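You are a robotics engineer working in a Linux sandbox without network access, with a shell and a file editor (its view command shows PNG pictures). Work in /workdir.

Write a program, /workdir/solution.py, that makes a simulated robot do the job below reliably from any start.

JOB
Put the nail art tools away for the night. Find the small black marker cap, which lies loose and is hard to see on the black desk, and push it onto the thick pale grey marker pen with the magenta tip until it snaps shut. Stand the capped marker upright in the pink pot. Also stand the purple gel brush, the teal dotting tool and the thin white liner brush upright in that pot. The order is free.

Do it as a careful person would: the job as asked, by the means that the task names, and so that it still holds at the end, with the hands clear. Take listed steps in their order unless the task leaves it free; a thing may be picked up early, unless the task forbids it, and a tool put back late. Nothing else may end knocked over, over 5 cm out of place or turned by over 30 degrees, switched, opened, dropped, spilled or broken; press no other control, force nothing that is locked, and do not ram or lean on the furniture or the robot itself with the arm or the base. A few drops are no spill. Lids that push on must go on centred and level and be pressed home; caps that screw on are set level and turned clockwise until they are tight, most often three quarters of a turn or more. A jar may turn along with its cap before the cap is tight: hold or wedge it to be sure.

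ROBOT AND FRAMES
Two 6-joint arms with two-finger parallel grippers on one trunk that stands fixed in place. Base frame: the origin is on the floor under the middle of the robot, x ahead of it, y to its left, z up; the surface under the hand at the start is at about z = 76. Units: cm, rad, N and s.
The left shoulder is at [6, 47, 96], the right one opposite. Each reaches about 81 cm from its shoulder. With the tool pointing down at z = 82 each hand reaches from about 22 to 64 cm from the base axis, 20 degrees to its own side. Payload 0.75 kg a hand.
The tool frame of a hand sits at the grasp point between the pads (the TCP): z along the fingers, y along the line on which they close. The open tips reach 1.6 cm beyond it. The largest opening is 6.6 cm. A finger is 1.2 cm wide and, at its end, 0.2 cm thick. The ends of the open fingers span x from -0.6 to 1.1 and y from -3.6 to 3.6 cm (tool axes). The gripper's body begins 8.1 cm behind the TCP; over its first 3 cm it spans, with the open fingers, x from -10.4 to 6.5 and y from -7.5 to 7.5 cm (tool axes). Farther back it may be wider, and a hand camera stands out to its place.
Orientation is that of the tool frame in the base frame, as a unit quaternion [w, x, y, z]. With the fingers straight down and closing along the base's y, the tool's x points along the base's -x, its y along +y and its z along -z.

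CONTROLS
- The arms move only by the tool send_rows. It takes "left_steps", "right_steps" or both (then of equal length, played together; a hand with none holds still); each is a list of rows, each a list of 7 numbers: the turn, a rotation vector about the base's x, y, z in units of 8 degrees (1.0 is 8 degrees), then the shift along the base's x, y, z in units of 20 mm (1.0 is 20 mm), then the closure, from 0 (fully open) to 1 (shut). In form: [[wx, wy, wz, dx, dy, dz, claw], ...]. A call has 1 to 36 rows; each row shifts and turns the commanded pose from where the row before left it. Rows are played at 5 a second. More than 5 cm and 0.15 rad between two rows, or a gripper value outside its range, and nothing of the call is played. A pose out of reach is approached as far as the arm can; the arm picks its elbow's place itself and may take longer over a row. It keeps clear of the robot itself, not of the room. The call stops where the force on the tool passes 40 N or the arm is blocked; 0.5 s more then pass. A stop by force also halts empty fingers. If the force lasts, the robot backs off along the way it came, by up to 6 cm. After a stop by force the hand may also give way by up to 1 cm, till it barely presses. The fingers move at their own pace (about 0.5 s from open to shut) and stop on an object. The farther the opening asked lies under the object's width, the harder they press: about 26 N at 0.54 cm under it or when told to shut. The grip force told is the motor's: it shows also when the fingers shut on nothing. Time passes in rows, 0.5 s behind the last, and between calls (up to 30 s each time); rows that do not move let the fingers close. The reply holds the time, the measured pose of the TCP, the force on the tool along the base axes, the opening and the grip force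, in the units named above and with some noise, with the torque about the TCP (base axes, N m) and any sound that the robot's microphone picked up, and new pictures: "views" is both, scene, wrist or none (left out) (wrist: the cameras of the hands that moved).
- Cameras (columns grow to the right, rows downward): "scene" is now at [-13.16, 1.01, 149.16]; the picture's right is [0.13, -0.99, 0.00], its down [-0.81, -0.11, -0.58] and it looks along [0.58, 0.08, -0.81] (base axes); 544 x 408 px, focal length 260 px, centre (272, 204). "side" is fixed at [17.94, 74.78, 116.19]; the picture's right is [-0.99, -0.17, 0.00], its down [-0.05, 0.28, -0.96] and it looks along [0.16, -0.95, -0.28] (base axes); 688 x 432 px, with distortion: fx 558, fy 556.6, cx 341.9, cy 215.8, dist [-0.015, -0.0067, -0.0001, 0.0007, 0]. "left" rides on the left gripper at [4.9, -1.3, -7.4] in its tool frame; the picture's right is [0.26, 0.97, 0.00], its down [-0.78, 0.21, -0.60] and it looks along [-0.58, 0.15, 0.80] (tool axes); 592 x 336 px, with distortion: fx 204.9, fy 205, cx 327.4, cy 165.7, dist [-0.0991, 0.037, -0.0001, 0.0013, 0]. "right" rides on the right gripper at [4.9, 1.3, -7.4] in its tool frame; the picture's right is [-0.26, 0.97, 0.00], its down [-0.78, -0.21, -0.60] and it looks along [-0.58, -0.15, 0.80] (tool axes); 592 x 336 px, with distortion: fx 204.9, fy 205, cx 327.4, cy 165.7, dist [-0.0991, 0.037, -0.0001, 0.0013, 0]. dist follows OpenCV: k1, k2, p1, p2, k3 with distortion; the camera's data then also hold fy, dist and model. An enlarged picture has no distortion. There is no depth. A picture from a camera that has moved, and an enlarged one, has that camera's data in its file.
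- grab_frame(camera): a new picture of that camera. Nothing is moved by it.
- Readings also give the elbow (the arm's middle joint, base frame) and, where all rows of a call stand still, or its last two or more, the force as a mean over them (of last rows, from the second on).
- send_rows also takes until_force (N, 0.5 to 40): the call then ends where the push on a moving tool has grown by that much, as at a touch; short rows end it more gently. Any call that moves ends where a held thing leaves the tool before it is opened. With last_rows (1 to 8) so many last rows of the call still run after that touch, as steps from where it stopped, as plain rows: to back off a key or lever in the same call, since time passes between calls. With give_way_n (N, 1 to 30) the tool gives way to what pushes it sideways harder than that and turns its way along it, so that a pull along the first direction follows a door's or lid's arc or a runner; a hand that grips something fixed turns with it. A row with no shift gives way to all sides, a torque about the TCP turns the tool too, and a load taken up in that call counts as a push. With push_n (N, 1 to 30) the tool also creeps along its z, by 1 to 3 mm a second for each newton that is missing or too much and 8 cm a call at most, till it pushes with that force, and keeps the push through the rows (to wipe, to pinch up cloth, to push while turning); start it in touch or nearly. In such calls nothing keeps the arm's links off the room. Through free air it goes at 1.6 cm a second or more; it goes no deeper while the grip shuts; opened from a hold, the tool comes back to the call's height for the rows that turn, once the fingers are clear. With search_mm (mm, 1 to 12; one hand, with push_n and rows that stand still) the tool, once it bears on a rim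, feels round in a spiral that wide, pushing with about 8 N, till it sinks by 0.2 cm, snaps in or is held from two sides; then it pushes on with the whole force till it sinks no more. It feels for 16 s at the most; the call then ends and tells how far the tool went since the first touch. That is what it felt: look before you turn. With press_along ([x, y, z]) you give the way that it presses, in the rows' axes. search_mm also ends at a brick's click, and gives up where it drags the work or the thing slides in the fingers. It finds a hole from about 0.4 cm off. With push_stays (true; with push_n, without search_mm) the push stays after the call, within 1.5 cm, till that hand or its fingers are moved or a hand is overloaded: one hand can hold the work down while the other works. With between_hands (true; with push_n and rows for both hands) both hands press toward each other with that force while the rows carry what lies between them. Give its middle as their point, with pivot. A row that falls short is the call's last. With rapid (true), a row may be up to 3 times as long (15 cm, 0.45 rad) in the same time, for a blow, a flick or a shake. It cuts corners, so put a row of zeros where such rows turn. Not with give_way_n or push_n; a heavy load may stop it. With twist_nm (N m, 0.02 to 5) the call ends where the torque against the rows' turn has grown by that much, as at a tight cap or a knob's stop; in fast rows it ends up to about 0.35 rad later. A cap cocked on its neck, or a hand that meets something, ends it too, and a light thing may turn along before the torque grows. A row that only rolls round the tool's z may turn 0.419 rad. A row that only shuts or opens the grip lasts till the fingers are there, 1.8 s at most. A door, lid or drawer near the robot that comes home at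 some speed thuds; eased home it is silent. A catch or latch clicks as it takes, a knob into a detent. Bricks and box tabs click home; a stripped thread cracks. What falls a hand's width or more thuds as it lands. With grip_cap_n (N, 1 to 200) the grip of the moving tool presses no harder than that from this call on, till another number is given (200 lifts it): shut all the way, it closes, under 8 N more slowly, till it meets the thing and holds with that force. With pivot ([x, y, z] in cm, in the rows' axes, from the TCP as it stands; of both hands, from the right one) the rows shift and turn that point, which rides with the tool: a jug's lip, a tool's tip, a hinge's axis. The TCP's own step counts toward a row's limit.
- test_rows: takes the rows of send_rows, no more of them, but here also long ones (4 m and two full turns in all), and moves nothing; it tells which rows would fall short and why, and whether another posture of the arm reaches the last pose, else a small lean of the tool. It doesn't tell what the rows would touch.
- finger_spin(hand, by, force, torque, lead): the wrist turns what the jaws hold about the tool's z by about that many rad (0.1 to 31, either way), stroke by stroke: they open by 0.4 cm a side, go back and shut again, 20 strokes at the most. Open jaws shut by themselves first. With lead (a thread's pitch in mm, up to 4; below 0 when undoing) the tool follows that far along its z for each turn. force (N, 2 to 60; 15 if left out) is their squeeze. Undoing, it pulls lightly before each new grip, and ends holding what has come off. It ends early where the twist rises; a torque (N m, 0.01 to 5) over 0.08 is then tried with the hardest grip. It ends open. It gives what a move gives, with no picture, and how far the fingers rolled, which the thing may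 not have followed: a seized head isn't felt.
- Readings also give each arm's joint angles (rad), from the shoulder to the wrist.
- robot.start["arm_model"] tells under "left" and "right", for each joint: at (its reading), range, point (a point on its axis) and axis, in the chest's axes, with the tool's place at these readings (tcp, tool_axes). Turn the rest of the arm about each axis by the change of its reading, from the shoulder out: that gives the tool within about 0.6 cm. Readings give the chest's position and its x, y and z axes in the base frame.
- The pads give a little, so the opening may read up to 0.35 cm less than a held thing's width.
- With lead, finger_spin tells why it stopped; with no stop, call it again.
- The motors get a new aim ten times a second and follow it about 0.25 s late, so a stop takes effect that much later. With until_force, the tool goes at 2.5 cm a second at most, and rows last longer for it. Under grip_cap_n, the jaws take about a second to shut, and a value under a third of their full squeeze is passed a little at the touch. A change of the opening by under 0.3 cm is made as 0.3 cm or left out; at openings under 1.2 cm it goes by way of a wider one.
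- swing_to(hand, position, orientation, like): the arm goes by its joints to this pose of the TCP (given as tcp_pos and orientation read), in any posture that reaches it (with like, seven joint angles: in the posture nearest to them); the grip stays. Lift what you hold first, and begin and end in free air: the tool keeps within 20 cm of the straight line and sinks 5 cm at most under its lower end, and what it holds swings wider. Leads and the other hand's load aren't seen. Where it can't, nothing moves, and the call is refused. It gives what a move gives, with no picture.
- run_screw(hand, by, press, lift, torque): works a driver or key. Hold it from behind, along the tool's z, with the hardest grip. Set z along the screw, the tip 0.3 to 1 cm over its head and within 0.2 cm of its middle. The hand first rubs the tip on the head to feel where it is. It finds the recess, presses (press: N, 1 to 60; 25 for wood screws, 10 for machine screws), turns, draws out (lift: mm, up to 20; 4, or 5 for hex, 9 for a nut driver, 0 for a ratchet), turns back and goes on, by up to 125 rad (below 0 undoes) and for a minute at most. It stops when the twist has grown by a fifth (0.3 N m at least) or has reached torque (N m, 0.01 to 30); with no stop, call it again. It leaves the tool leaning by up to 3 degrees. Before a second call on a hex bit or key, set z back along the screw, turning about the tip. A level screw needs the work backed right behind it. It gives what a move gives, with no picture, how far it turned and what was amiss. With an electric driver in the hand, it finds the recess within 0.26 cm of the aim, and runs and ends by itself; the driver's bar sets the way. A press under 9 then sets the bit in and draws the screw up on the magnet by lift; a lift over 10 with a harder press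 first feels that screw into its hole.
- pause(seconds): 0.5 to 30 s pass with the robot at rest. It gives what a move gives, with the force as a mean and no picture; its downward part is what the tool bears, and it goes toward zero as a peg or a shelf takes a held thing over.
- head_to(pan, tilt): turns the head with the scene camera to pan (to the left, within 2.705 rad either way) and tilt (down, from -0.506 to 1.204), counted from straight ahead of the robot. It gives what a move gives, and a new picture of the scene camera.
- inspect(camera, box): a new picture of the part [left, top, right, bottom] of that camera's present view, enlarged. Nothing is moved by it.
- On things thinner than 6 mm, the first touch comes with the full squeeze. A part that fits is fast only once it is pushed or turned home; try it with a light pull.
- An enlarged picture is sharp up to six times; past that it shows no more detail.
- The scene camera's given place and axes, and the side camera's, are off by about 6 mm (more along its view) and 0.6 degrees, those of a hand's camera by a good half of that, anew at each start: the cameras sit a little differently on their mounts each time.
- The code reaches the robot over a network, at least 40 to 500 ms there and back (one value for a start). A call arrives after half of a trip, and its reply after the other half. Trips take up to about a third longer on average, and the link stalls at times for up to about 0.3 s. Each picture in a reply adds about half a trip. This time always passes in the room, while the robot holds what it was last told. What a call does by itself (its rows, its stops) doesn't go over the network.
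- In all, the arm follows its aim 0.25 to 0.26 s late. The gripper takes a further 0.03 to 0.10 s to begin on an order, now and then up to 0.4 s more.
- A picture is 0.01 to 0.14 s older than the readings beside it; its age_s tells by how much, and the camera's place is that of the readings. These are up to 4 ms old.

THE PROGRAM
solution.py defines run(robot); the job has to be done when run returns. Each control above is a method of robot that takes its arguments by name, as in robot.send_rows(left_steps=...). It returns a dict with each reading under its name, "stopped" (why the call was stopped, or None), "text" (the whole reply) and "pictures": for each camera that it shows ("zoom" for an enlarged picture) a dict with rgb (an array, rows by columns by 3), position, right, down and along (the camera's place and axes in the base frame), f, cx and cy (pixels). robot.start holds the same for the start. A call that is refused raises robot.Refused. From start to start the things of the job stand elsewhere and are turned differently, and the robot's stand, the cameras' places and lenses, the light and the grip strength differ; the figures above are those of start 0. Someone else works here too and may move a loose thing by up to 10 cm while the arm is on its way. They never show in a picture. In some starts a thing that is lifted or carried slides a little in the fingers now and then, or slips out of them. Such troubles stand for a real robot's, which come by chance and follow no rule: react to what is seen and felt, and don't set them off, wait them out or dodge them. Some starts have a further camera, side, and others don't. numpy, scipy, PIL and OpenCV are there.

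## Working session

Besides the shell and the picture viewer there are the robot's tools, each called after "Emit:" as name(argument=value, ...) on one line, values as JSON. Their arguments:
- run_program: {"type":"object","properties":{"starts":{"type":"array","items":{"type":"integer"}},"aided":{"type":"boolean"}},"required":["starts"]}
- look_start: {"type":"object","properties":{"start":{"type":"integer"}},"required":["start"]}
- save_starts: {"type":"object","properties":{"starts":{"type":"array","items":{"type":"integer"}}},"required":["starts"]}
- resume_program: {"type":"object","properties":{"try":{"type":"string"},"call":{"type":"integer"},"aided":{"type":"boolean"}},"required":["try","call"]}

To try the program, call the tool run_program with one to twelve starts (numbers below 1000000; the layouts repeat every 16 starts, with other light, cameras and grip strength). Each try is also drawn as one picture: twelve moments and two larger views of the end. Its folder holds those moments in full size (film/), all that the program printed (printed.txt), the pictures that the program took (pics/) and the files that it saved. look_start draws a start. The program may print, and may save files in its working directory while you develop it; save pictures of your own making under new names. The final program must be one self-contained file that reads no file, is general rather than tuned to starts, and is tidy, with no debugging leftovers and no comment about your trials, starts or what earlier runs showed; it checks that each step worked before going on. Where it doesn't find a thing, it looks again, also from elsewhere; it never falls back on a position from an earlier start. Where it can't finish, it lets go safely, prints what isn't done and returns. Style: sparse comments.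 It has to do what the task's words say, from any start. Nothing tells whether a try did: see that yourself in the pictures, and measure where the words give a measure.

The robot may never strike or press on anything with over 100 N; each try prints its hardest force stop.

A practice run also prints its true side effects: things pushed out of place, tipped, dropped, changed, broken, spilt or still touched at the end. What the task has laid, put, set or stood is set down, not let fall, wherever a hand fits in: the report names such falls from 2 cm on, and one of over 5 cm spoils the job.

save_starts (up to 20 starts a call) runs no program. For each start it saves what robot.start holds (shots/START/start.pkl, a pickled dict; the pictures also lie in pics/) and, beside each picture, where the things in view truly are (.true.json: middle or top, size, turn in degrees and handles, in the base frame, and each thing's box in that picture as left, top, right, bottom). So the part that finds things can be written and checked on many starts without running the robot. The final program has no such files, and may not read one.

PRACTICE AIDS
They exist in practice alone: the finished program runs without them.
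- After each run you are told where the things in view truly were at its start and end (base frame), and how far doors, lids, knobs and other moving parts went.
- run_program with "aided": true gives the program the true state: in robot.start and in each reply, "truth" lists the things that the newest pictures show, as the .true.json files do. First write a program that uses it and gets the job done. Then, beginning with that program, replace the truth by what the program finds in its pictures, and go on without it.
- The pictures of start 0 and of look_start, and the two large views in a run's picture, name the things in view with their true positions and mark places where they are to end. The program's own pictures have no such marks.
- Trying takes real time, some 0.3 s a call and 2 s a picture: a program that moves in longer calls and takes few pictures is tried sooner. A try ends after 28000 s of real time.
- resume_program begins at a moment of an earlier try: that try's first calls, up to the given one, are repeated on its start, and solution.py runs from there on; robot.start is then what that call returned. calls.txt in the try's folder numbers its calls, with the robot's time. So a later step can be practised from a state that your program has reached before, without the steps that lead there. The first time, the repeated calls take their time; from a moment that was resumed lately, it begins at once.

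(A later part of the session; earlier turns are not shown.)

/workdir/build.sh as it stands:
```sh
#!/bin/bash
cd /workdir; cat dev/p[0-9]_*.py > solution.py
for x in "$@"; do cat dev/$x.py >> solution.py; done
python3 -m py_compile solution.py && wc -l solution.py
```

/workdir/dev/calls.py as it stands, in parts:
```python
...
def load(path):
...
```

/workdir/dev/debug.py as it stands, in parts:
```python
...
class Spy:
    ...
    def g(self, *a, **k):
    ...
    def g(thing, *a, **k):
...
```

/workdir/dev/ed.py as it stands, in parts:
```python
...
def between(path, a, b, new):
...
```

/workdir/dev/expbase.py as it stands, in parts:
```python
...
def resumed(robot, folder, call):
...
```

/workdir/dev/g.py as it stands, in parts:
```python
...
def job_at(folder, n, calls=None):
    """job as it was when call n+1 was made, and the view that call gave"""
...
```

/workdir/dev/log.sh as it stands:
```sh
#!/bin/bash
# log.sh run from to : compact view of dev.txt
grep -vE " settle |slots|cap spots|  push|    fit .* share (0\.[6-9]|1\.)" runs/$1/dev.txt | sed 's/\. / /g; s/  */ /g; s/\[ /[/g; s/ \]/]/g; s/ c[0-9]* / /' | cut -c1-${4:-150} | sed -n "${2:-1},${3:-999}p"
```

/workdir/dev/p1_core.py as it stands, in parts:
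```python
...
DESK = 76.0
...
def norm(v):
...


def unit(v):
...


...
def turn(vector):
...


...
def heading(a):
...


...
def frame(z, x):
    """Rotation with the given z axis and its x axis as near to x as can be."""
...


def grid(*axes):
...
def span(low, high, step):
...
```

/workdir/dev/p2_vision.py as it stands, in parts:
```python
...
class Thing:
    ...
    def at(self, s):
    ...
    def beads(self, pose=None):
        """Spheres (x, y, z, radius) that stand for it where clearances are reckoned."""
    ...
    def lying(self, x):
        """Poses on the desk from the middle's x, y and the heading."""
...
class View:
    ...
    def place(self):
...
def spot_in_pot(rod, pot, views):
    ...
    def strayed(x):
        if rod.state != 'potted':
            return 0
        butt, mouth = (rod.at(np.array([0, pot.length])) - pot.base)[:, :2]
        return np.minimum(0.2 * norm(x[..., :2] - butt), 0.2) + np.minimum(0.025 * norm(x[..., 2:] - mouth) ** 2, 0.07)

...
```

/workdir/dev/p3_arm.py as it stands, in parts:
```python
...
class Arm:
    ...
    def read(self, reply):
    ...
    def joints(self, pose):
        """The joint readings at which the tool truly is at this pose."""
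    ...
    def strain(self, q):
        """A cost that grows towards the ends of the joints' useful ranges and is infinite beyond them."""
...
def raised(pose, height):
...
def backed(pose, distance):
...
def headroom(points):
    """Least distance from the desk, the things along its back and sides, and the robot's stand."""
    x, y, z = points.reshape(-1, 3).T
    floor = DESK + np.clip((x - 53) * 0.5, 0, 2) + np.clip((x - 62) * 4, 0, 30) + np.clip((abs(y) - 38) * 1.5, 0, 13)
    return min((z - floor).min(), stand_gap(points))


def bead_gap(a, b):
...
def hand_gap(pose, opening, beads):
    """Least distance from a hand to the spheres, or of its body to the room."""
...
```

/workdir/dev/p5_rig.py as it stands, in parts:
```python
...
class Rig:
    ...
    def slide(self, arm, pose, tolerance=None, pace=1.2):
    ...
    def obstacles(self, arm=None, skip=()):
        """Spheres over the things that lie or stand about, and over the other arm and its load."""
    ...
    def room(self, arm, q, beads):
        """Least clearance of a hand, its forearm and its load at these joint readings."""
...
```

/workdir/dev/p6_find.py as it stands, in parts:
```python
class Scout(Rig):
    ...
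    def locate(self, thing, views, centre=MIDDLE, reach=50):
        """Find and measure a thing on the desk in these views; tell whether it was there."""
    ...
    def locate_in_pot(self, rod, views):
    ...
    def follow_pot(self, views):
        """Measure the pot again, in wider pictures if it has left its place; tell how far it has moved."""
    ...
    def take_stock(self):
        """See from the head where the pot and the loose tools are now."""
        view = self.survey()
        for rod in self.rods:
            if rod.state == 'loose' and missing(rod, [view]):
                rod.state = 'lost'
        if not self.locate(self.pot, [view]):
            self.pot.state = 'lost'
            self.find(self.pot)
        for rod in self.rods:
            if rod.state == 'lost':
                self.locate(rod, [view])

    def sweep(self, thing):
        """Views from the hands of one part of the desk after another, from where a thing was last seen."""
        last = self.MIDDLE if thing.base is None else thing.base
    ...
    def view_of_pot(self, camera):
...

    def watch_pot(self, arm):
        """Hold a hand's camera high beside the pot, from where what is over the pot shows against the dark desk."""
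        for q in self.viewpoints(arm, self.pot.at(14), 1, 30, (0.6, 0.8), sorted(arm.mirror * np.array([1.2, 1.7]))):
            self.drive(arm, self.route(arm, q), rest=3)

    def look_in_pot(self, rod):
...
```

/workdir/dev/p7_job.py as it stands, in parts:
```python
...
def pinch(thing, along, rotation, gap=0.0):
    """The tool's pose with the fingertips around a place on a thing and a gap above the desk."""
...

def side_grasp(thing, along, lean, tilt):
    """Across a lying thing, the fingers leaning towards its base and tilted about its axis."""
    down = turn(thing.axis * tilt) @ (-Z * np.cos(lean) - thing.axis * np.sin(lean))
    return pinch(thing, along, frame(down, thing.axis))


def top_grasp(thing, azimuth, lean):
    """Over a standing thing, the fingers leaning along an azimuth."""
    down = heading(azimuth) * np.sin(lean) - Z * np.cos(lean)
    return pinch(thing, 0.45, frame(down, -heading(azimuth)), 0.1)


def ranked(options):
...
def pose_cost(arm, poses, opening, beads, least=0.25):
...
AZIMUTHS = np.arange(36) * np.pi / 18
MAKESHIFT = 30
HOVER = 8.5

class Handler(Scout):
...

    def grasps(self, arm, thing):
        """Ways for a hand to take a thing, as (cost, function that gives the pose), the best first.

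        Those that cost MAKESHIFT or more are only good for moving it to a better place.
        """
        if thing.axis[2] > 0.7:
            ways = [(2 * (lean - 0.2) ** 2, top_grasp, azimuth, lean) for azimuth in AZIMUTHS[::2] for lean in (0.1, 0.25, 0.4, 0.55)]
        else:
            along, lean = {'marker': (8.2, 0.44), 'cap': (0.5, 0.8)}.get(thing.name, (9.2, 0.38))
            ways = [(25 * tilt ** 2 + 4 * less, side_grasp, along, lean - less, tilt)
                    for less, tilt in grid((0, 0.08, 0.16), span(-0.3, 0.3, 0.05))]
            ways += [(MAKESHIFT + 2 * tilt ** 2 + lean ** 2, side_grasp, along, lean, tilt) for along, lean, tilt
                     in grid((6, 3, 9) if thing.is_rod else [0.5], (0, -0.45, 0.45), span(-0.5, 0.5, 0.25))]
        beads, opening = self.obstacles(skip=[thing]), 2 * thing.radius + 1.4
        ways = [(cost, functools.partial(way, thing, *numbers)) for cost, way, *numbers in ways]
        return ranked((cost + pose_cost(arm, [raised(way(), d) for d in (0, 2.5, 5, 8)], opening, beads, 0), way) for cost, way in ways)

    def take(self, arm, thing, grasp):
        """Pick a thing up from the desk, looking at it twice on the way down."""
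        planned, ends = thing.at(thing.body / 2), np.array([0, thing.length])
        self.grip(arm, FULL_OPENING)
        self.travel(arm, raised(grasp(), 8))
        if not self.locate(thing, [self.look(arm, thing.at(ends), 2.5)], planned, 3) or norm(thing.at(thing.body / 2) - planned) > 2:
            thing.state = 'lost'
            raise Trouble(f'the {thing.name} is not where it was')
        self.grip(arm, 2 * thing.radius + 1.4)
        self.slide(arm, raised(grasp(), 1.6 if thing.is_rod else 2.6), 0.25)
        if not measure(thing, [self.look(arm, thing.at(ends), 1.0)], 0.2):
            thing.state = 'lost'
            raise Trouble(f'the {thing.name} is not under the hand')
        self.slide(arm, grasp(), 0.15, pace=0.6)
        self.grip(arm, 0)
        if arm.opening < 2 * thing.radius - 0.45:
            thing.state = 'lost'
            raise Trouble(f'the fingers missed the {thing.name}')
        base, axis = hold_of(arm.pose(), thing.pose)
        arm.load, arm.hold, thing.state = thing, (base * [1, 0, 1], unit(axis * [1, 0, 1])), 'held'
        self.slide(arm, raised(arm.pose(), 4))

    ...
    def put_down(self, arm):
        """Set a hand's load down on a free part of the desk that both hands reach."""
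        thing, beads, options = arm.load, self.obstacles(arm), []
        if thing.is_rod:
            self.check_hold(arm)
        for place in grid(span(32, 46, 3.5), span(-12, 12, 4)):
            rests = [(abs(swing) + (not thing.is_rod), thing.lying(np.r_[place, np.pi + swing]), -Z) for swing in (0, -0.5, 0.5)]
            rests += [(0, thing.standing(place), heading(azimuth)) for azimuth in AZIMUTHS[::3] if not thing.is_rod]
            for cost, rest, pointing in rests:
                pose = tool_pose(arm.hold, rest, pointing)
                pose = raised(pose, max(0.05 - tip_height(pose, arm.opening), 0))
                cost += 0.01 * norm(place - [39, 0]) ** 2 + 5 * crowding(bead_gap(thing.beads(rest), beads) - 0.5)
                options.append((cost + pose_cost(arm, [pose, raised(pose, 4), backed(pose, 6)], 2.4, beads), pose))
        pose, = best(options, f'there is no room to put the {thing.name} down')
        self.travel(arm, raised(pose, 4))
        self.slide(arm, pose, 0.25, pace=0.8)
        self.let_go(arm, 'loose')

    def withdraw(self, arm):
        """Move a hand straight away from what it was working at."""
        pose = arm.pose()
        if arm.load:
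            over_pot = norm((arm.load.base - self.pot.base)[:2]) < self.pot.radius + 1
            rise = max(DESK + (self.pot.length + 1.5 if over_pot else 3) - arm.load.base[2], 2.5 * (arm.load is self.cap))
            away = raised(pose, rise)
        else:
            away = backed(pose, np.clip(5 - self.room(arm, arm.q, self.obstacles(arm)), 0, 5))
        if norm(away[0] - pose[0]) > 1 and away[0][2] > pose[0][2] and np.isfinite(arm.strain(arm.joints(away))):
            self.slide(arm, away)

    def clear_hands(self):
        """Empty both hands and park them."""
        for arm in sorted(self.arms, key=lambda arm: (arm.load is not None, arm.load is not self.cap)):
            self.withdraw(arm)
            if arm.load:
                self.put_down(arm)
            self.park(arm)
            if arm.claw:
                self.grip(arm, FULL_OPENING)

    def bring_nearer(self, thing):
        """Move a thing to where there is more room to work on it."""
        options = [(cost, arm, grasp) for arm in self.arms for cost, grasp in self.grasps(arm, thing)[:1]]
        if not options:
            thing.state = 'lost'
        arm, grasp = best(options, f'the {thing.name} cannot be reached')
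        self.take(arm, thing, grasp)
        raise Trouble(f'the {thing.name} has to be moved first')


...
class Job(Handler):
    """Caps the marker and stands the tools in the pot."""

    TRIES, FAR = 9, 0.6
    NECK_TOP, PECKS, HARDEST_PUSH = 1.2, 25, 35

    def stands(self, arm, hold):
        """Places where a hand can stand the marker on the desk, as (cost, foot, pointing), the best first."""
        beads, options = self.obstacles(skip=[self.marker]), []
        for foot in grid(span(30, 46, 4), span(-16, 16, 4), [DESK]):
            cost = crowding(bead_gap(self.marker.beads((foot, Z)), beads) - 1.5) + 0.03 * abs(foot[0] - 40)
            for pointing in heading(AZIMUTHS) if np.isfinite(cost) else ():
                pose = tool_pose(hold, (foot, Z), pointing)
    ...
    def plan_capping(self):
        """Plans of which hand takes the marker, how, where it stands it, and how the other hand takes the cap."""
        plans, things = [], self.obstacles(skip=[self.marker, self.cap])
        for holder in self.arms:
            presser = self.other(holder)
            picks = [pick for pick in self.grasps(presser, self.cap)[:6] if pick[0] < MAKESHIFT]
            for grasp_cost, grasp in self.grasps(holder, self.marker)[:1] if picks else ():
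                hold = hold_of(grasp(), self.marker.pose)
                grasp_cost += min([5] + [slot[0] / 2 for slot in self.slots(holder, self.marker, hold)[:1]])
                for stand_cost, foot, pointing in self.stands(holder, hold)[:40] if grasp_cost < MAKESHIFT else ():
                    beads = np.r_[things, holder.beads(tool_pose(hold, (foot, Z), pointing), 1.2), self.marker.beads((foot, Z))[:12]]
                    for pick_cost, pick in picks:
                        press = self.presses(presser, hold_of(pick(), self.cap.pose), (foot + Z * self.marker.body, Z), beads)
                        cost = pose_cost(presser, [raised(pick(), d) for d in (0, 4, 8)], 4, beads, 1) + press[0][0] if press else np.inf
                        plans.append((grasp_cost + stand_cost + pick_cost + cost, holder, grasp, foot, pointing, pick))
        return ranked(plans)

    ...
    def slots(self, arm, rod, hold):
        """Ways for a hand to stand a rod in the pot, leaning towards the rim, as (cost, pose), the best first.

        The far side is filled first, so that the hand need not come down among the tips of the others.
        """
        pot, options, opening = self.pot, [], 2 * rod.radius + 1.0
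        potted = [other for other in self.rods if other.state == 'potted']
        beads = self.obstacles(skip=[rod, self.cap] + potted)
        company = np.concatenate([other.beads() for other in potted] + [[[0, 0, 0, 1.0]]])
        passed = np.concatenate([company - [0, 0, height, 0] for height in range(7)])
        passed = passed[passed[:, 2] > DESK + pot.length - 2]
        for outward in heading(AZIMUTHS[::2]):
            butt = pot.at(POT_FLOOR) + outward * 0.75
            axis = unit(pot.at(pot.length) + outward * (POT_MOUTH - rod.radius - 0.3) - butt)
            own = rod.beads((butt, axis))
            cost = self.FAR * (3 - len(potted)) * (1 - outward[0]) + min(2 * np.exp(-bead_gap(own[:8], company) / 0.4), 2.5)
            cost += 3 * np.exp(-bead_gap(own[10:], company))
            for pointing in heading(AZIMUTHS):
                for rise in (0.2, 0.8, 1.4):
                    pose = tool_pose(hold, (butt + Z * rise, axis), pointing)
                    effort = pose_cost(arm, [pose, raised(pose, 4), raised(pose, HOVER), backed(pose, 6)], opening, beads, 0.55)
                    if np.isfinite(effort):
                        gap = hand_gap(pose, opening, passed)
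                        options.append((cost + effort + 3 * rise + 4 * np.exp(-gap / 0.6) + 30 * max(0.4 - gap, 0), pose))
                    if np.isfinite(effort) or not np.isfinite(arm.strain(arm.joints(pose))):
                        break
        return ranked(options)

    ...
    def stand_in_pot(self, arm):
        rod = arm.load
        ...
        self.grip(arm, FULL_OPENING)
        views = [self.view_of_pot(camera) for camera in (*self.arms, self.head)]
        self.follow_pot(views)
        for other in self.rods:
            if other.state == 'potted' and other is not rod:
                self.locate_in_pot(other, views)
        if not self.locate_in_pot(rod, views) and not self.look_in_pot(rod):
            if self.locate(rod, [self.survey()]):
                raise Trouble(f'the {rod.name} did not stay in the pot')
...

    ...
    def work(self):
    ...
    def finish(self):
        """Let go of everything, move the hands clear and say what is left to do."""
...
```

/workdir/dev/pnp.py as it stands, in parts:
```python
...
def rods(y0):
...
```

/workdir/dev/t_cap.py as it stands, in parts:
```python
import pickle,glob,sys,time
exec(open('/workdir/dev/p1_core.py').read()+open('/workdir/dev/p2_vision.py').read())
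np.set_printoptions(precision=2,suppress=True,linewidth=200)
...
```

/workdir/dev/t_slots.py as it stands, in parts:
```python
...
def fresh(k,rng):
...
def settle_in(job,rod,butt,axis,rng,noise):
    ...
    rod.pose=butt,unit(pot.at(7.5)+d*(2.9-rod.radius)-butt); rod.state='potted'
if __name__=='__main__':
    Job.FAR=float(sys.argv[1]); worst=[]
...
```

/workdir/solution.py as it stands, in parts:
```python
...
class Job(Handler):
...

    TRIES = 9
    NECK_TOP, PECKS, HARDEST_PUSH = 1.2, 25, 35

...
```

```bash
cd /workdir; python3 - <<'EOF'
import sys; sys.path.insert(0,'dev'); from ed import *
sub('p7_job.py', "self.FAR * (3 - len(potted)) * (1 - outward[0])", "self.FAR * (len(potted) < 3) * (1 - outward[0])")
EOF
(timeout 550 python3 dev/t_slots.py 2.5 > /tmp/s1.txt &  timeout 550 python3 dev/t_slots.py 4 > /tmp/s2.txt; wait); cut -c36- /tmp/s1.txt | head -16; tail -1 /tmp/s1.txt; tail -1 /tmp/s2.txt; cut -c36- /tmp/s2.txt | head -16 | grep -E "g 0\.|r0\.8|r1"
```

```text
c 3.6 | l out   80 pt   -4 r0.2 g 1.7 c 5.5 | r out  -80 pt    4 r0.2 g 1.6 c 5.5 | l out -140 pt  -26 r0.2 g 1.4 c 5.2
c 3.7 | l out  -80 pt  -16 r0.2 g 1.3 c 5.3 | r out  100 pt   16 r0.2 g 1.7 c 5.9 | l out -140 pt  -26 r0.2 g 1.3 c 5.8
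c 2.2 | l out   80 pt  -14 r0.2 g 1.2 c 6.4 | r out  -80 pt    4 r0.2 g 1.7 c 5.1 | l out  180 pt  -66 r0.2 g 1.4 c 3.4
c 3.0 | l out   60 pt  -14 r0.2 g 2.1 c 5.2 | r out  100 pt   27 r0.2 g 1.1 c 7.0 | l out -140 pt  -26 r0.2 g 1.4 c 2.8
c 3.6 | l out  -80 pt  -26 r0.2 g 1.6 c 5.2 | r out  100 pt   16 r0.2 g 1.7 c 6.3 | l out  180 pt  -57 r0.2 g 1.0 c 4.0
c 3.5 | l out   80 pt   -4 r0.2 g 1.7 c 5.4 | r out  -80 pt   14 r0.2 g 1.2 c 7.6 | l out  180 pt  -66 r0.2 g 0.9 c 3.3
c 3.8 | l out   80 pt   -4 r0.2 g 1.7 c 4.8 | r out  -80 pt    4 r0.2 g 1.5 c 5.4 | l out  180 pt  -66 r0.2 g 0.4 c 5.4
c 2.4 | l out   80 pt   -4 r0.2 g 1.7 c 4.6 | r out  -80 pt    4 r0.2 g 1.5 c 5.4 | l out  180 pt  -66 r0.2 g 1.3 c 2.9
c 4.3 | l out  -80 pt  -26 r0.2 g 1.7 c 5.2 | r out  120 pt   26 r0.2 g 1.2 c 7.6 | l out -160 pt  -37 r0.2 g 1.0 c 4.3
c 2.4 | l out  -80 pt  -26 r0.2 g 1.5 c 6.6 | r out   80 pt    6 r0.2 g 1.5 c 7.3 | l out -140 pt  -26 r0.2 g 1.4 c 3.8
c 3.6 | r out  -60 pt   24 r0.2 g 1.6 c 4.3 | r out  100 pt   16 r0.2 g 1.7 c 6.5 | l out -140 pt  -26 r0.2 g 1.0 c 3.4
c 3.1 | r out  -80 pt  -26 r0.2 g 1.3 c 5.2 | r out   80 pt   26 r0.2 g 0.9 c 5.6 | l out -160 pt  -46 r0.2 g 1.2 c 3.1
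c 3.7 | l out   80 pt   -4 r0.2 g 1.7 c 5.7 | r out  -80 pt    4 r0.2 g 1.7 c 5.8 | l out -140 pt  -26 r0.2 g 1.4 c 3.2
c 3.7 | l out  -80 pt  -16 r0.2 g 1.9 c 4.9 | r out  100 pt   16 r0.2 g 1.7 c 6.9 | l out -140 pt  -26 r0.2 g 1.4 c 3.3
c 3.3 | r out  -80 pt    4 r0.2 g 1.7 c 4.9 | r out   80 pt   17 r0.2 g 1.1 c 7.8 | l out -140 pt  -26 r0.2 g 1.4 c 3.1
c 2.8 | l out   80 pt   -4 r0.2 g 1.5 c 4.9 | r out  -80 pt    4 r0.2 g 1.7 c 6.1 | l out  180 pt  -66 r0.2 g 1.4 c 2.5
[0.42 0.92 0.93 0.96 0.96 0.97 1.1  1.12 1.2  1.21 1.24 1.24]
[0.95 0.97 1.05 1.11 1.12 1.17 1.2  1.22 1.24 1.24 1.28 1.28]
c 3.5 | l out   60 pt  -14 r0.2 g 1.6 c 6.2 | r out  -60 pt   24 r0.2 g 0.9 c 8.7 | l out  180 pt  -66 r0.2 g 1.4 c 2.7
```

```bash
cd /workdir; python3 - <<'EOF'
import sys; sys.path.insert(0,'dev'); from ed import *
sub('p7_job.py', "self.FAR * (len(potted) < 3) * (1 - outward[0])", "3.5 * (len(potted) < 3) * (1 - outward[0])")
sub('p7_job.py', "    TRIES, FAR = 9, 0.6\n", "    TRIES = 9\n")
sub('p2_vision.py', "np.minimum(0.2 * norm(x[..., :2] - butt), 0.2)", "np.minimum(0.25 * norm(x[..., :2] - butt), 0.3)")
EOF
dev/log.sh 024_start53 | grep -n -B6 -A6 "slipped" | cut -c1-170 | head -40
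cat > dev/t_drop.py <<'EOF'
src=open('/workdir/dev/t_slots.py').read(); exec(src[:src.index("if __name__")])
import time
def case(i):
    rng=np.random.default_rng(100+i); job=fresh(i%16,rng); pot=job.pot; job.cap.state='on'; job.marker.tip,job.marker.length='black',12.3
    rod=job.rods[1+i%3]
    for o,az in zip(job.rods[:1+i%3],(0,1.3,-1.3)): settle_in(job,o,pot.at(.5)+heading(az)*.75,unit(Z+heading(az)*.2),rng,.2)
    for _ in range(500):
        rod.pose=rod.lying(np.r_[pot.base[:2]+rng.normal(size=2)*5+[-2,0],rng.uniform(-np.pi,np.pi)])
        if bead_gap(rod.beads(),job.obstacles(skip=[rod]))>.05 and norm((rod.at(5)-pot.base)[:2])>3.3: break
    return job,rod
if __name__=='__main__':
    ok=0; N=int(sys.argv[1]); t=time.time(); bad=[]
    for i in range(N):
        job,rod=case(i); g=sorted([(c,a.name,np.array(w.args[1:])) for a in job.arms for c,w in job.grasps(a,rod)[:1]],key=lambda o:o[0]); ok+=bool(g)
        if not g: print(i,'butt',(rod.base-job.pot.base)[:2],'tip',(rod.at(14)-job.pot.base)[:2],'gap %.1f'%bead_gap(rod.beads(),job.pot.beads()))
        elif len(sys.argv)>2 and g[0][0]>30: print('   ',i,g[0])
    print(ok,N,(time.time()-t)/N)
EOF
timeout 550 python3 dev/t_drop.py 60
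```

```text
0 butt [5.32 4.63] tip [15.8  -4.65] gap 3.5
14 butt [3.01 7.47] tip [10.75 -4.21] gap 2.9
15 butt [ 5.99 -2.94] tip [11.5   9.92] gap 3.0
18 butt [ 2.91 -1.65] tip [14.07  6.8 ] gap 0.1
35 butt [ 2.55 -5.02] tip [9.63 7.06] gap 1.0
40 butt [3.55 1.67] tip [16.24  7.57] gap 0.7
48 butt [ 6.74 -2.36] tip [ 13.08 -14.84] gap 3.8
57 butt [4.86 3.74] tip [10.19 -9.21] gap 2.2
52 60 0.18854175408681234
```

```bash
cd /workdir; dev/log.sh 024_start53 | grep -n -B7 -A5 -m1 "TROUBLE" | cut -c1-170; dev/log.sh 024_start53 | grep "dotting" | tail -12 | cut -c1-170 | head -6
```

```text
[4-4] t8 locate True [0.9 0.89] dotting tool [31.72 -9.55 76.4] ax [-1 -0.01 0] d [1.02 -0.55 0] tilt 90
dotting tool [30.04 -9.01 76.4] ax [-1 0 0.] d [-0.66 -0.01 0] tilt 90
[165-165] t371 locate True [0.9 0.87] dotting tool [29.88 -9.17 76.4] ax [-1 -0 0.] d [-0.82 -0.17 0] tilt 90
[161-172] t385 take left dotting tool [29.79 -9.16 80.23] ax [-1 0 0.] d [-1.01 -0.06 -0.07] tilt 90 grasp [9.2 0.22 0.1] hold [-8.52 -0 3.4] [0.98 0 
[177-177] t402 locate True [0.86 0.77] dotting tool [52.8 7.3 76.4] ax [0.98 -0.22 0] d [-1 0 0.] tilt 90
[178-178] t402 locate True [0.87 0.78] dotting tool [52.81 7.3 76.4] ax [0.98 -0.22 0] d [-0.99 0 0] tilt 90
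```

```bash
cd /workdir; cat > /tmp/t4.py <<'EOF'
exec(open('/workdir/dev/g.py').read())
job,calls=job_at('runs/024_start53',179)
rod=job.things['dotting tool']; print(rod.pose, rod.state, job.pot.base,[(t.name,t.state) for t in job.things.values()])
beads=job.obstacles(skip=[rod])
for arm in job.arms:
    print(arm.name,len(job.grasps(arm,rod)))
    for along,lean,tilt in grid((3,),(0,-.45,.45),(-.5,-.25,0,.25,.5)):
        p=side_grasp(rod,along,lean,tilt); print(along,lean,tilt,arm.joints(p),'%.1f'%max(arm.strain(arm.joints(raised(p,d))) for d in (0,8)),'%.1f'%min(hand_gap(raised(p,d),2.2,beads) for d in (0,2.5,5,8)))
    break
EOF
python3 /tmp/t4.py; for i in 173 174 175; do python3 dev/calls.py runs/024_start53 $i $i | cut -c1-250; done
```

```text
(array([45.73,  8.87, 76.4 ]), array([ 0.98, -0.22,  0.  ])) lost [50.51  2.77 76.  ] [('marker', 'potted'), ('gel brush', 'potted'), ('dotting tool', 'lost'), ('liner brush', 'loose'), ('cap', 'on'), ('pot', 'loose')]
left 0
3.0 0.0 -0.5 [ 0.6   0.87  1.24  0.52  0.88 -3.16] inf 0.1
3.0 0.0 -0.25 [ 0.68  0.9   1.1   0.19  0.99 -2.86] 1.2 -0.2
3.0 0.0 0.0 [ 0.77  1.    0.89 -0.07  1.2  -2.66] 1.4 -0.4
3.0 0.0 0.25 [ 0.84  1.19  0.52 -0.27  1.52 -2.57] inf -0.6
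3.0 0.0 0.5 [ 0.91  1.38  0.2  -0.47  1.81 -2.57] inf -0.6
3.0 -0.45 -0.5 [0.69 0.69 1.68 0.94 0.18 2.74] inf 0.8
3.0 -0.45 -0.25 [ 0.78  0.71  1.58 -0.18  0.29 -2.49] inf 0.3
3.0 -0.45 0.0 [ 0.86  0.77  1.44 -0.54  0.56 -2.22] 0.4 -0.2
3.0 -0.45 0.25 [ 0.93  0.86  1.27 -0.69  0.85 -2.18] 0.4 -0.2
3.0 -0.45 0.5 [ 1.    1.    1.05 -0.79  1.13 -2.23] 0.8 -0.4
3.0 0.45 -0.5 [ 0.56  1.41  0.2   0.53  1.77 -2.92] inf -0.2
3.0 0.45 -0.25 [ 0.63  1.38  0.2   0.33  1.83 -2.8 ] inf -0.2
3.0 0.45 0.0 [ 0.69  1.37  0.2   0.14  1.92 -2.69] inf -0.6
3.0 0.45 0.25 [ 0.76  1.38  0.2  -0.04  2.02 -2.6 ] inf -0.6
3.0 0.45 0.5 [ 0.81  1.41  0.2  -0.22  2.13 -2.54] inf -0.6
173 send_rows left 36 sum [ 2.45 -1.3  -1.79 20.99 14.54 10.09] pos [47.54  4.99 96.53] q [ 1.    0.48  0.    1.72 -1.87  0.72 -0.81] F [1. 1. 0.] 0.0 stopped in row 36 (left hand): the held thing left the tool; the commanded pose is now the measured
174 send_rows left 21 sum [ -1.47   0.96   1.68 -16.77  28.19   4.79] pos [ 31.08  33.09 101.99] q [ 0.41 -0.33  0.    2.06  0.15  1.26 -0.77] F [12. -6.  3.] 0.0 None
175 swing_to right 1 sum [0. 0. 0. 0. 0. 0.] pos [ 30.9  -33.43 101.61] q [ 0.38 -0.38  0.    2.13  0.18  1.18 -0.81] F [-0.  0. -1.] 6.61 None
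```

```bash
cd /workdir; cat > /tmp/e.py <<'EOF'
import sys; sys.path.insert(0,'dev'); from ed import *
sub('p3_arm.py', "np.clip((x - 62) * 4, 0, 30)", "np.clip((x - 65) * 4, 0, 30)")
between('p7_job.py', "def side_grasp(", "def top_grasp(", '''def side_grasp(thing, along, lean, tilt, facing=1):
    """Across a lying thing, the fingers leaning towards its base and tilted about its axis."""
    down = turn(thing.axis * tilt) @ (-Z * np.cos(lean) - thing.axis * np.sin(lean))
    return pinch(thing, along, frame(down, thing.axis * facing))


''')
sub('p7_job.py', "MAKESHIFT = 30\n", "")
between('p7_job.py', "    def grasps(self", "    def take(self", '''    def grasps(self, arm, thing, makeshift=False):
        """Ways for a hand to take a thing, as (cost, function that gives the pose), the best first.

        Makeshift ways are only good for moving it to a better place.
        """
        if thing.axis[2] > 0.7:
            ways = [(2 * (lean - 0.2) ** 2, top_grasp, azimuth, lean) for azimuth in AZIMUTHS[::2] for lean in (0.1, 0.25, 0.4, 0.55)]
        elif makeshift:
            ways = [(0.1 * abs(along - 7) + lean ** 2 + 2 * tilt ** 2 - 0.3 * facing, side_grasp, along, lean, tilt, facing)
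                    for along, lean, tilt, facing
                    in grid((1.5, 4, 7, 9.5) if thing.is_rod else [0.7], span(-0.6, 0.6, 0.3), span(-0.6, 0.6, 0.2), (1, -1))]
        else:
            along, lean = {'marker': (8.2, 0.44), 'cap': (0.5, 0.8)}.get(thing.name, (9.2, 0.38))
            ways = [(25 * tilt ** 2 + 4 * less, side_grasp, along, lean - less, tilt)
                    for less, tilt in grid((0, 0.08, 0.16), span(-0.3, 0.3, 0.05))]
        beads, opening = self.obstacles(skip=[thing]), 2 * thing.radius + 1.4
        ways = [(cost, functools.partial(way, thing, *numbers)) for cost, way, *numbers in ways]
        return ranked((cost + pose_cost(arm, [raised(way(), d) for d in (0, 2.5, 5, 8)], opening, beads, 0), way) for cost, way in ways)

''')
sub('p7_job.py', "for swing in (0, -0.5, 0.5)]", "for swing in span(-1.5, 1.5, 0.5)]")
sub('p7_job.py', "for cost, grasp in self.grasps(arm, thing)[:1]]\n        if not options:\n            thing.state", "for cost, grasp in self.grasps(arm, thing, makeshift=True)[:1]]\n        if not options:\n            thing.state")
sub('p7_job.py', "            picks = [pick for pick in self.grasps(presser, self.cap)[:6] if pick[0] < MAKESHIFT]\n", "            picks = self.grasps(presser, self.cap)[:6]\n")
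sub('p7_job.py', "self.stands(holder, hold)[:40] if grasp_cost < MAKESHIFT else ():", "self.stands(holder, hold)[:40]:")
between('p7_job.py', "    def withdraw(self", "    def clear_hands(self", '''    def withdraw(self, arm):
        """Move a hand straight away from what it was working at."""
        pose = arm.pose()
        if arm.load:
            over_pot = norm((arm.load.base - self.pot.base)[:2]) < self.pot.radius + 1
            rise = max(DESK + (self.pot.length + 1.8 if over_pot else 3) - arm.load.base[2], 2.5 * (arm.load is self.cap))
            if rise > 1:
                self.slide(arm, raised(pose, rise), 0.6)
        else:
            away = backed(pose, np.clip(5 - self.room(arm, arm.q, self.obstacles(arm)), 0, 5))
            if norm(away[0] - pose[0]) > 1 and away[0][2] > pose[0][2] and np.isfinite(arm.strain(arm.joints(away))):
                self.slide(arm, away)

''')
sub('p7_job.py', """        views = [self.view_of_pot(camera) for camera in (*self.arms, self.head)]
        self.follow_pot(views)
        for other in self.rods:
            if other.state == 'potted' and other is not rod:
                self.locate_in_pot(other, views)
        if not self.locate_in_pot(rod, views) and not self.look_in_pot(rod):
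""", """        if rod not in self.review_pot() and not self.look_in_pot(rod):
""")
sub('p6_find.py', """            if rod.state == 'lost':
                self.locate(rod, [view])
""", """            if rod.state == 'lost':
                self.locate(rod, [view])
        if any(rod.state == 'potted' for rod in self.rods):
            self.review_pot()
""")
sub('p6_find.py', """    def watch_pot(self""", """    def review_pot(self):
        \"\"\"Measure the pot and how the rods lean in it; give those that were seen there.\"\"\"
        views = [self.view_of_pot(camera) for camera in (*self.arms, self.head)]
        self.follow_pot(views)
        return [rod for rod in self.rods if rod.state == 'potted' and self.locate_in_pot(rod, views)]

    def watch_pot(self""")
EOF
python3 /tmp/e.py; grep -n MAKESHIFT dev/p*.py; sed -i 's/job.grasps(a,rod)\[:1\]/job.grasps(a,rod,True)[:1]/' dev/t_drop.py; timeout 550 python3 dev/t_drop.py 90; sed -i 's/len(job.grasps(arm,rod))/job.grasps(arm,rod,True)[:2]/; s/    for along,lean,tilt in grid/    continue\n    for along,lean,tilt in grid/' /tmp/t4.py; python3 /tmp/t4.py | cut -c1-400; cat dev/expbase.py dev/exp.py
```

```text
18 butt [ 2.91 -1.65] tip [14.07  6.8 ] gap 0.1
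35 butt [ 2.55 -5.02] tip [9.63 7.06] gap 1.0
40 butt [3.55 1.67] tip [16.24  7.57] gap 0.7
87 90 0.47815272013346355
(array([45.73,  8.87, 76.4 ]), array([ 0.98, -0.22,  0.  ])) lost [50.51  2.77 76.  ] [('marker', 'potted'), ('gel brush', 'potted'), ('dotting tool', 'lost'), ('liner brush', 'loose'), ('cap', 'on'), ('pot', 'loose')]
left [(np.float64(1.3950539416608692), functools.partial(<function side_grasp at 0x7f75ef31ef20>, <__main__.Thing object at 0x7f75eeeec550>, np.float64(1.5), np.float64(-0.6), np.float64(0.19999999999999996), np.float64(1.0))), (np.float64(1.5946008265019391), functools.partial(<function side_grasp at 0x7f75ef31ef20>, <__main__.Thing object at 0x7f75eeeec550>, np.float64(1.5), np.float64(-0.6), np
right [(np.float64(3.3024022749715227), functools.partial(<function side_grasp at 0x7f75ef31ef20>, <__main__.Thing object at 0x7f75eeeec550>, np.float64(1.5), np.float64(-0.6), np.float64(0.6), np.float64(1.0)))]


# ================= development only: experiments from a saved state
def resumed(robot, folder, call):
    with open(folder + '/calls.pkl', 'rb') as f: start = pickle.load(f)[2]
    start['pictures'] = {k: dict(p, rgb=cv2.imdecode(p['rgb'], 1)) for k, p in start['pictures'].items()}
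    robot.start = start
    job = Job(robot); restore(job, pickle.load(open(folder + '/states.pkl', 'rb'))[call])
    return job
def tr(name): t = TRUTH[NAMES.get(name, name)]; return np.array(t['centre']), t['tilt']
def show(job, arm, tag, home):
    p, R = arm.pose(); (c, ct), (m, mt) = tr('cap'), tr('marker')
    say(tag, job.robot.n, 'dp', p - home[0], 'dr', (turn_between(home[1], R) * 1e3).round(), 'F', arm.force.round(), 'w', arm.opening, 'cap-m', c - m - [0, 0, 5.3], ct, 'm', m, mt, 'lead', ((arm.aim - arm.q) * 1e3).round(), job.heard)
def jac(arm, q):
    p, R = arm.forward(q); return np.array([np.r_[(arm.forward(q + d)[0] - p) / 100, turn_between(R, arm.forward(q + d)[1])] / 1e-5 for d in np.eye(6) * 1e-5]).T
def snaps(job):
    pts = job.marker.at(np.array([9, 14]))
    return [job.look(c, pts, 1.2) for c in job.arms]
def probe(job, arm, tag):
    p = arm.pose(); leads = []
    for d in (3, 0, 3, 0):
        job.slide(arm, shifted(p, np.array([0.5, 0.5, 1]) * d)); leads.append(arm.aim - arm.q)
    say('PROBE', tag, (np.mean(leads, 0) * 1e3).round())
def _run(robot):
    job = resumed(robot, '/workdir/runs/009_start11', 82)
    arm, marker = job.arms[1], job.marker
    pointing, axis = arm.pose()[1][:, 2], marker.axis
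    r = job.call('pause', seconds=.5)
    probe(job, arm, 'before'); p0 = arm.pose()
    def swing(q):
        p, R = arm.forward(q); x = Rotation.from_matrix(R).as_quat(); r = job.call('pause', seconds=.5); t = r['time']
        r = job.call('swing_to', hand=arm.name, position=p.tolist(), orientation=[x[3], *x[:3]], like=list(r[arm.name + '_joint angles']))
        say('SWING', r['time'] - t, ((q - arm.q) * 1e3).round(), r['text'][:200].replace('\n', ' | ')); arm.aim, arm.lag = q, Lag()
    swing(arm.q); probe(job, arm, 'swung')
    swing(arm.joints(raised(arm.pose(), 3))); probe(job, arm, 'swung up')
    job.slide(arm, p0, 0.3)
    home = tool_pose(arm.hold, (job.start_cap(arm, pointing), axis), pointing)
    job.press(arm, home)
    job.call('send_rows', right_steps=[[0] * 6 + [1]] * 8, grip_cap_n=1.5)
    arm.load = None
    r = job.call('send_rows', right_steps=[[0, 0, 0, 0, 0, .3, 1]] * 12)
    say('PULL', r['stopped'], r['text'][:300].replace('\n', ' | '), arm.pose()[0] - home[0])
    arm.aim, arm.lag = arm.q, Lag()
    job.slide(arm, raised(home, 8)); probe(job, arm, 'after slip')
    swing(arm.q); probe(job, arm, 'swung')
```

```bash
cd /workdir; cat > dev/exp.py <<'EOF'
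def _run(robot):
    job = resumed(robot, '/workdir/runs/024_start53', 175)
    for a in job.arms: a.bears = False
    job.work(); job.finish()
EOF
./build.sh state debug expbase exp
```

```text
1883 solution.py
```

Emit:
resume_program(try="024_start53", call=175, aided=true)

```text
start 53: the program ran to its end; ended at 778 s after 168 calls; force stops 0; side effects: none; picture: runs/028_start53/film.png
truly, at the start (base frame, cm): marker pen middle [39.1, 5.0, 76.6], turned -90.0 degrees; brush pot middle [51.6, 3.0, 79.8], turned 72.0 degrees; gel brush middle [30.9, 13.0, 76.4], turned -90.0 degrees; dotting tool middle [30.7, -9.0, 76.4], turned -90.0 degrees; liner brush middle [45.7, 17.0, 76.4], turned -90.0 degrees; marker cap middle [45.0, -8.0, 77.1], turned -90.0 degrees; emery board middle [75.0, 16.0, 76.2], turned -90.0 degrees
truly, at the end (base frame, cm): marker pen middle [53.7, 3.0, 82.3], turned 95.0 degrees; brush pot middle [51.6, 3.0, 79.8], turned 72.0 degrees; gel brush middle [49.9, 1.3, 83.3], turned -70.0 degrees; dotting tool middle [61.2, 6.1, 76.4], turned -100.0 degrees; liner brush middle [52.9, 5.1, 83.5], turned 1.0 degrees; gel polish bottle middle [54.5, -47.7, 78.0], turned -46.0 degrees; gel polish box lid middle [61.4, -25.8, 77.9], turned to -0.0 degrees (shut 0.0, open 150.0); swatch stick middle [57.0, -47.9, 76.2], turned -64.0 degrees; gel polish box middle [61.6, -25.7, 76.9], turned -72.0 degrees; marker cap middle [54.8, 3.0, 87.6], turned 40.0 degrees; brush cap middle [56.6, -53.6, 76.8], turned 16.0 degrees
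truly, parts that move: gel polish box lid turns from 0 (shut) to 150 (open) degrees: -0 at the start, -0 to -0 on the way, -0 at the end; nail tip case lid turns from 0 (shut) to 115 (open) degrees: -0 at the start, -0 to -0 on the way, -0 at the end
Setback: the dotting tool has to be moved first.
Setback: the dotting tool slipped out.
Setback: the fingers missed the dotting tool.
Setback: the fingers missed the dotting tool.
Setback: the dotting tool cannot be reached.
Setback: the dotting tool cannot be reached.
Setback: the dotting tool cannot be reached.
Setback: the dotting tool cannot be reached.
Setback: the dotting tool cannot be reached.
Not done: stand the dotting tool in the pot.
```

```bash
cd /workdir; grep -vE "slots|cap spots|    fit " runs/028_start53/dev.txt | sed 's/\. / /g; s/  */ /g; s/\[ /[/g; s/ \]/]/g; s/ c[0-9]* / /' | grep -v "locate True.* pot \|in_pot" | cut -c1-200 | head -50; ls runs/028_start53 | head -60 | tr '\n' ' '
```

```text
[1-1] t0 locate True [0.86 0.77] dotting tool [52.8 7.31 76.4] ax [0.98 -0.22 0] d [-1 0.01 0] tilt 90
[4-4] t0 locate False [0.66 0.34] pot
[6-7] t413 settle tol 0.5 l dp [-0.03 0.05 -0.32] dr 0.009 F [-1 0 -8]
[8-8] t413 locate True [0.93 0.8] dotting tool [53.13 7.23 76.4] ax [0.97 -0.23 0] d [-0.67 -0.07 0] tilt 90
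[10-10] t419 settle tol 0.25 l dp [0.05 0.14 0.04] dr 0.003 F [-3 2 5]
[12-14] t424 settle tol 0.15 l dp [0.01 -0.07 0.02] dr 0.005 F [1 0 -2]
[14-15] t426 grip left 0 -> 0.61
[4-16] t428 take left dotting tool [53.12 7.02 80.27] ax [0.97 -0.23 -0] d [-0.68 -0.08 -0.03] tilt 90 grasp [1.5 -0.6 0.2 1] hold [-1.09 -0 0.72] [0.83 0 0.56]
[16-19] t428 check_hold 0.23 dotting tool [53.17 6.94 80.26] ax [0.97 -0.25 -0.01] d [-0.63 -0.26 -0.14] tilt 90 hold [-1.02 -0.1 0.72] [0.82 0.02 0.57]
 STOP 20 stopped in row 4 (left hand): the held thing left the tool; the commanded pose is now the measured one
 SOUND 20 heard: thud
[16-20] put_down TROUBLE the dotting tool slipped out
[24-24] t441 locate True [0.89 0.8] dotting tool [60.2 7.28 76.4] ax [0.98 -0.22 0] d [-1.2 -0.12 0] tilt 90
[29-31] t454 settle tol 0.5 l dp [0.04 0.01 0.11] dr 0.007 F [24 -16 -4]
[32-32] t454 locate True [0.93 0.88] dotting tool [60.61 7.13 76.4] ax [0.98 -0.22 0] d [-0.79 -0.27 0] tilt 90
[34-34] t460 settle tol 0.25 l dp [-0.08 0.06 -0.03] dr 0.004 F [-16 11 4]
[36-36] t462 settle tol 0.15 l dp [0.07 -0.02 0.02] dr 0.007 F [0 -1 5]
[36-37] t464 grip left 0 -> 0.0
[27-37] take TROUBLE the fingers missed the dotting tool
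[41-41] t473 locate True [0.88 0.75] dotting tool [60.27 7.17 76.4] ax [0.98 -0.17 0] d [-1.13 -0.03 0] tilt 90
[46-47] t484 settle tol 0.5 l dp [0.07 -0.11 0.27] dr 0.006 F [0 1 -9]
[48-48] t484 locate True [0.66 0.63] liner brush [44.91 16.75 76.4] ax [-1 0 0.] d [-0.79 -0.25 0] tilt 90
[50-50] t489 settle tol 0.25 l dp [0.15 0.11 -0.06] dr 0.006 F [1 -1 5]
[52-52] t491 settle tol 0.15 l dp [-0.03 -0.08 0.05] dr 0.002 F [2 -2 5]
[52-53] t493 grip left 0 -> 0.68
[44-54] t495 take left liner brush [44.86 16.6 80.6] ax [-1 0.01 -0] d [-0.84 -0.3 0] tilt 90 grasp [9.2 0.38 -0.05] hold [-8.22 0 4.85] [0.93 -0 -0.37]
[55-56] t505 settle tol 0.5 l dp [0.01 -0.07 0.09] dr 0.001 F [0 -1 -7]
[56-57] t509 watch_pot right tcp [43.81 -11.71 108.91] eye [42.21 -19.47 113.37] room 6.0
[59-60] t509 check_hold 0.44 liner brush [52.04 4.57 92.6] ax [0.09 0.21 0.97] d [-0.56 -0.23 -0.3] tilt 13 hold [-8.19 0.3 5.18] [0.93 -0.03 -0.38]
[61-61] t513 settle tol 0.25 l dp [0.13 0.08 0.15] dr 0.004 F [-10 12 2]
[62-62] t516 settle tol 0.25 l dp [0.02 -0.01 0.11] dr 0.005 F [3 -2 5]
[63-63] t518 settle tol 0.25 l dp [-0.01 0.09 -0.13] dr 0.003 F [-9 11 4]
[65-67] t525 let_go left potted
[79-80] t551 settle tol 0.5 l dp [-0.01 0.19 -0.4] dr 0.005 F [28 -19 -2]
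[81-81] t551 locate True [0.93 0.76] dotting tool [60.65 7.12 76.4] ax [0.98 -0.18 0] d [-0.75 -0.08 0] tilt 90
[83-83] t556 settle tol 0.25 l dp [-0.03 0.05 0.17] dr 0.005 F [-21 13 5]
[85-88] t563 settle tol 0.15 l dp [-0.08 0.08 -0.1] dr 0.009 F [-13 7 -1]
[88-89] t565 grip left 0 -> 0.0
[77-89] take TROUBLE the fingers missed the dotting tool
[92-92] t572 locate False [0.42 0.28] dotting tool
[105-105] t604 locate True [0.95 0.95] dotting tool [60.3 6.11 76.4] ax [0.98 -0.18 0] d [-0.9 0.01 0] tilt 90
[107-107] t608 locate False [0.42 0.28] dotting tool
[120-120] t643 locate True [0.95 0.91] dotting tool [60.32 5.95 76.4] ax [0.98 -0.18 0] d [-0.88 -0.15 0] tilt 90
[122-122] t651 locate False [0.42 0.29] dotting tool
[136-136] t689 locate True [0.92 0.78] dotting tool [60.27 6.04 76.4] ax [0.98 -0.18 0] d [-0.93 -0.06 0] tilt 90
[138-138] t694 locate False [0.42 0.28] dotting tool
[152-152] t731 locate True [0.92 0.78] dotting tool [60.3 6.08 76.4] ax [0.98 -0.18 0] d [-0.9 -0.02 0] tilt 90
[154-154] t739 locate False [0.42 0.28] dotting tool
[167-167] t770 locate True [0.95 0.78] dotting tool [60.29 5.99 76.4] ax [0.98 -0.18 0] d [-0.91 -0.11 0] tilt 90
calls 168 time 777.6 cpu 29.343721084
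calls.pkl calls.txt dev.txt film film.png fit_001_001_pot_scene.jpg fit_001_002_dot_scene.jpg fit_004_003_mar_left.jpg fit_004_004_mar_right.jpg fit_004_005_mar_scene.jpg fit_004_006_gel_left.jpg fit_004_007_gel_right.jpg fit_004_008_gel_scene.jpg fit_008_009_dot_left.jpg fit_011_010_dot_left.jpg fit_019_011_dot_left.jpg fit_019_012_dot_right.jpg fit_019_013_dot_scene.jpg fit_024_014_pot_scene.jpg fit_024_015_dot_scene.jpg fit_027_016_pot_left.jpg fit_027_017_pot_right.jpg fit_027_018_pot_scene.jpg fit_027_019_mar_left.jpg fit_027_020_mar_right.jpg fit_027_021_mar_scene.jpg fit_027_022_gel_left.jpg fit_027_023_gel_right.jpg fit_027_024_gel_scene.jpg fit_032_025_dot_left.jpg fit_035_026_dot_left.jpg fit_041_027_pot_scene.jpg fit_041_028_dot_scene.jpg fit_044_029_pot_left.jpg fit_044_030_pot_right.jpg fit_044_031_pot_scene.jpg fit_044_032_mar_left.jpg fit_044_033_mar_right.jpg fit_044_034_mar_scene.jpg fit_044_035_gel_left.jpg fit_044_036_gel_right.jpg fit_044_037_gel_scene.jpg fit_048_038_lin_left.jpg fit_051_039_lin_left.jpg fit_060_040_lin_left.jpg fit_060_041_lin_right.jpg fit_060_042_lin_scene.jpg fit_060_043_pot_right.jpg fit_060_044_pot_scene.jpg fit_065_045_pot_right.jpg fit_065_046_pot_scene.jpg fit_072_047_pot_left.jpg fit_072_048_pot_right.jpg fit_072_049_pot_scene.jpg fit_072_050_mar_left.jpg fit_072_051_mar_right.jpg fit_072_052_mar_scene.jpg fit_072_053_gel_left.jpg fit_072_054_gel_right.jpg fit_072_055_gel_scene.jpg 
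```

```bash
cd /workdir; R=runs/028_start53; python3 mont.py v/m.png 3 0.66 1 $R/fit_011_010_dot_left.jpg $R/fit_019_011_dot_left.jpg $R/fit_019_012_dot_right.jpg $R/fit_024_015_dot_scene.jpg $R/fit_032_025_dot_left.jpg $R/fit_035_026_dot_left.jpg; python3 dev/calls.py $R 20 20 | cut -c1-260; python3 dev/calls.py $R 16 16 | cut -c1-260; python3 - <<'EOF'
import sys; sys.path.insert(0,'/workdir/dev'); from calls import load
import numpy as np; np.set_printoptions(precision=2,suppress=True)
c=load('/workdir/runs/028_start53/calls.pkl'); print(np.array(c[20][1]['left_steps'])[:6]); print(c[20][2]['text'][:700]); print([t for t in c[21][2].get('truth',[]) if t['name']=='dotting tool'])
EOF
```

```text
20 send_rows left 36 sum [-1.42  1.27  3.29 -7.09  2.6  12.71] pos [46.87  6.54 92.11] q [ 0.96  0.56  0.    1.38 -0.75  0.9  -2.18] F [-2.  6. -2.] 0.0 stopped in row 4 (left hand): the held thing left the tool; the commanded pose is now the measured one
16 send_rows left 6 sum [-0.01 -0.01  0.    0.07  0.12  5.12] pos [46.02  6.63 82.19] q [ 0.96  0.7   0.    1.49 -0.87  0.7  -1.99] F [  8. -11.  -9.] 0.61 None
[[-0.04 -0.13  0.03  0.17 -0.23  1.38  1.  ]
 [ 0.02 -0.07  0.06  0.1   0.03  1.39  1.  ]
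 [ 0.01 -0.04  0.05  0.02  0.08  1.38  1.  ]
 [ 0.01 -0.01  0.03 -0.05  0.12  1.36  1.  ]
 [-0.    0.01  0.01 -0.12  0.16  1.34  1.  ]
 [-0.01  0.04 -0.01 -0.19  0.2   1.31  1.  ]]
time: 432.8
left_tcp_pos: [46.87, 6.54, 92.11]
left_orientation: [-0.065, 0.92, -0.184, 0.34]
left_contact_force: [-2.4, 5.7, -1.5]
left_torque: [-0.28, 0.02, -0.15]
left_gripper_width: 0.0
left_grasp_force: 14.5
left_joint angles: [0.965, 0.564, 0.0, 1.379, -0.749, 0.895, -2.182]
left_elbow: [18.02, 29.69, 118.2]
right_tcp_pos: [30.9, -33.43, 101.61]
right_orientation: [0.122, -0.535, 0.834, 0.063]
right_contact_force: [0.0, -0.1, 0.2]
right_torque: [-0.01, -0.06, -0.01]
right_gripper_width: 6.61
right_grasp_force: 0.0
right_joint angles: [0.382, -0.38, 0.0, 2.128, 0.182, 1.183, -0.81]
right_elbow: [0.79, -49.1, 126.11]
left joints allow a turn about the tool's z of: [0.873, -5.236]
chest p
[{'name': 'dotting tool', 'centre': [61.4, 7.4, 76.4], 'size': [0.8, 0.8, 14.5], 'yaw': -102.0, 'tilt': 90, 'foot_top_z': [75.9, 76.9]}]
```

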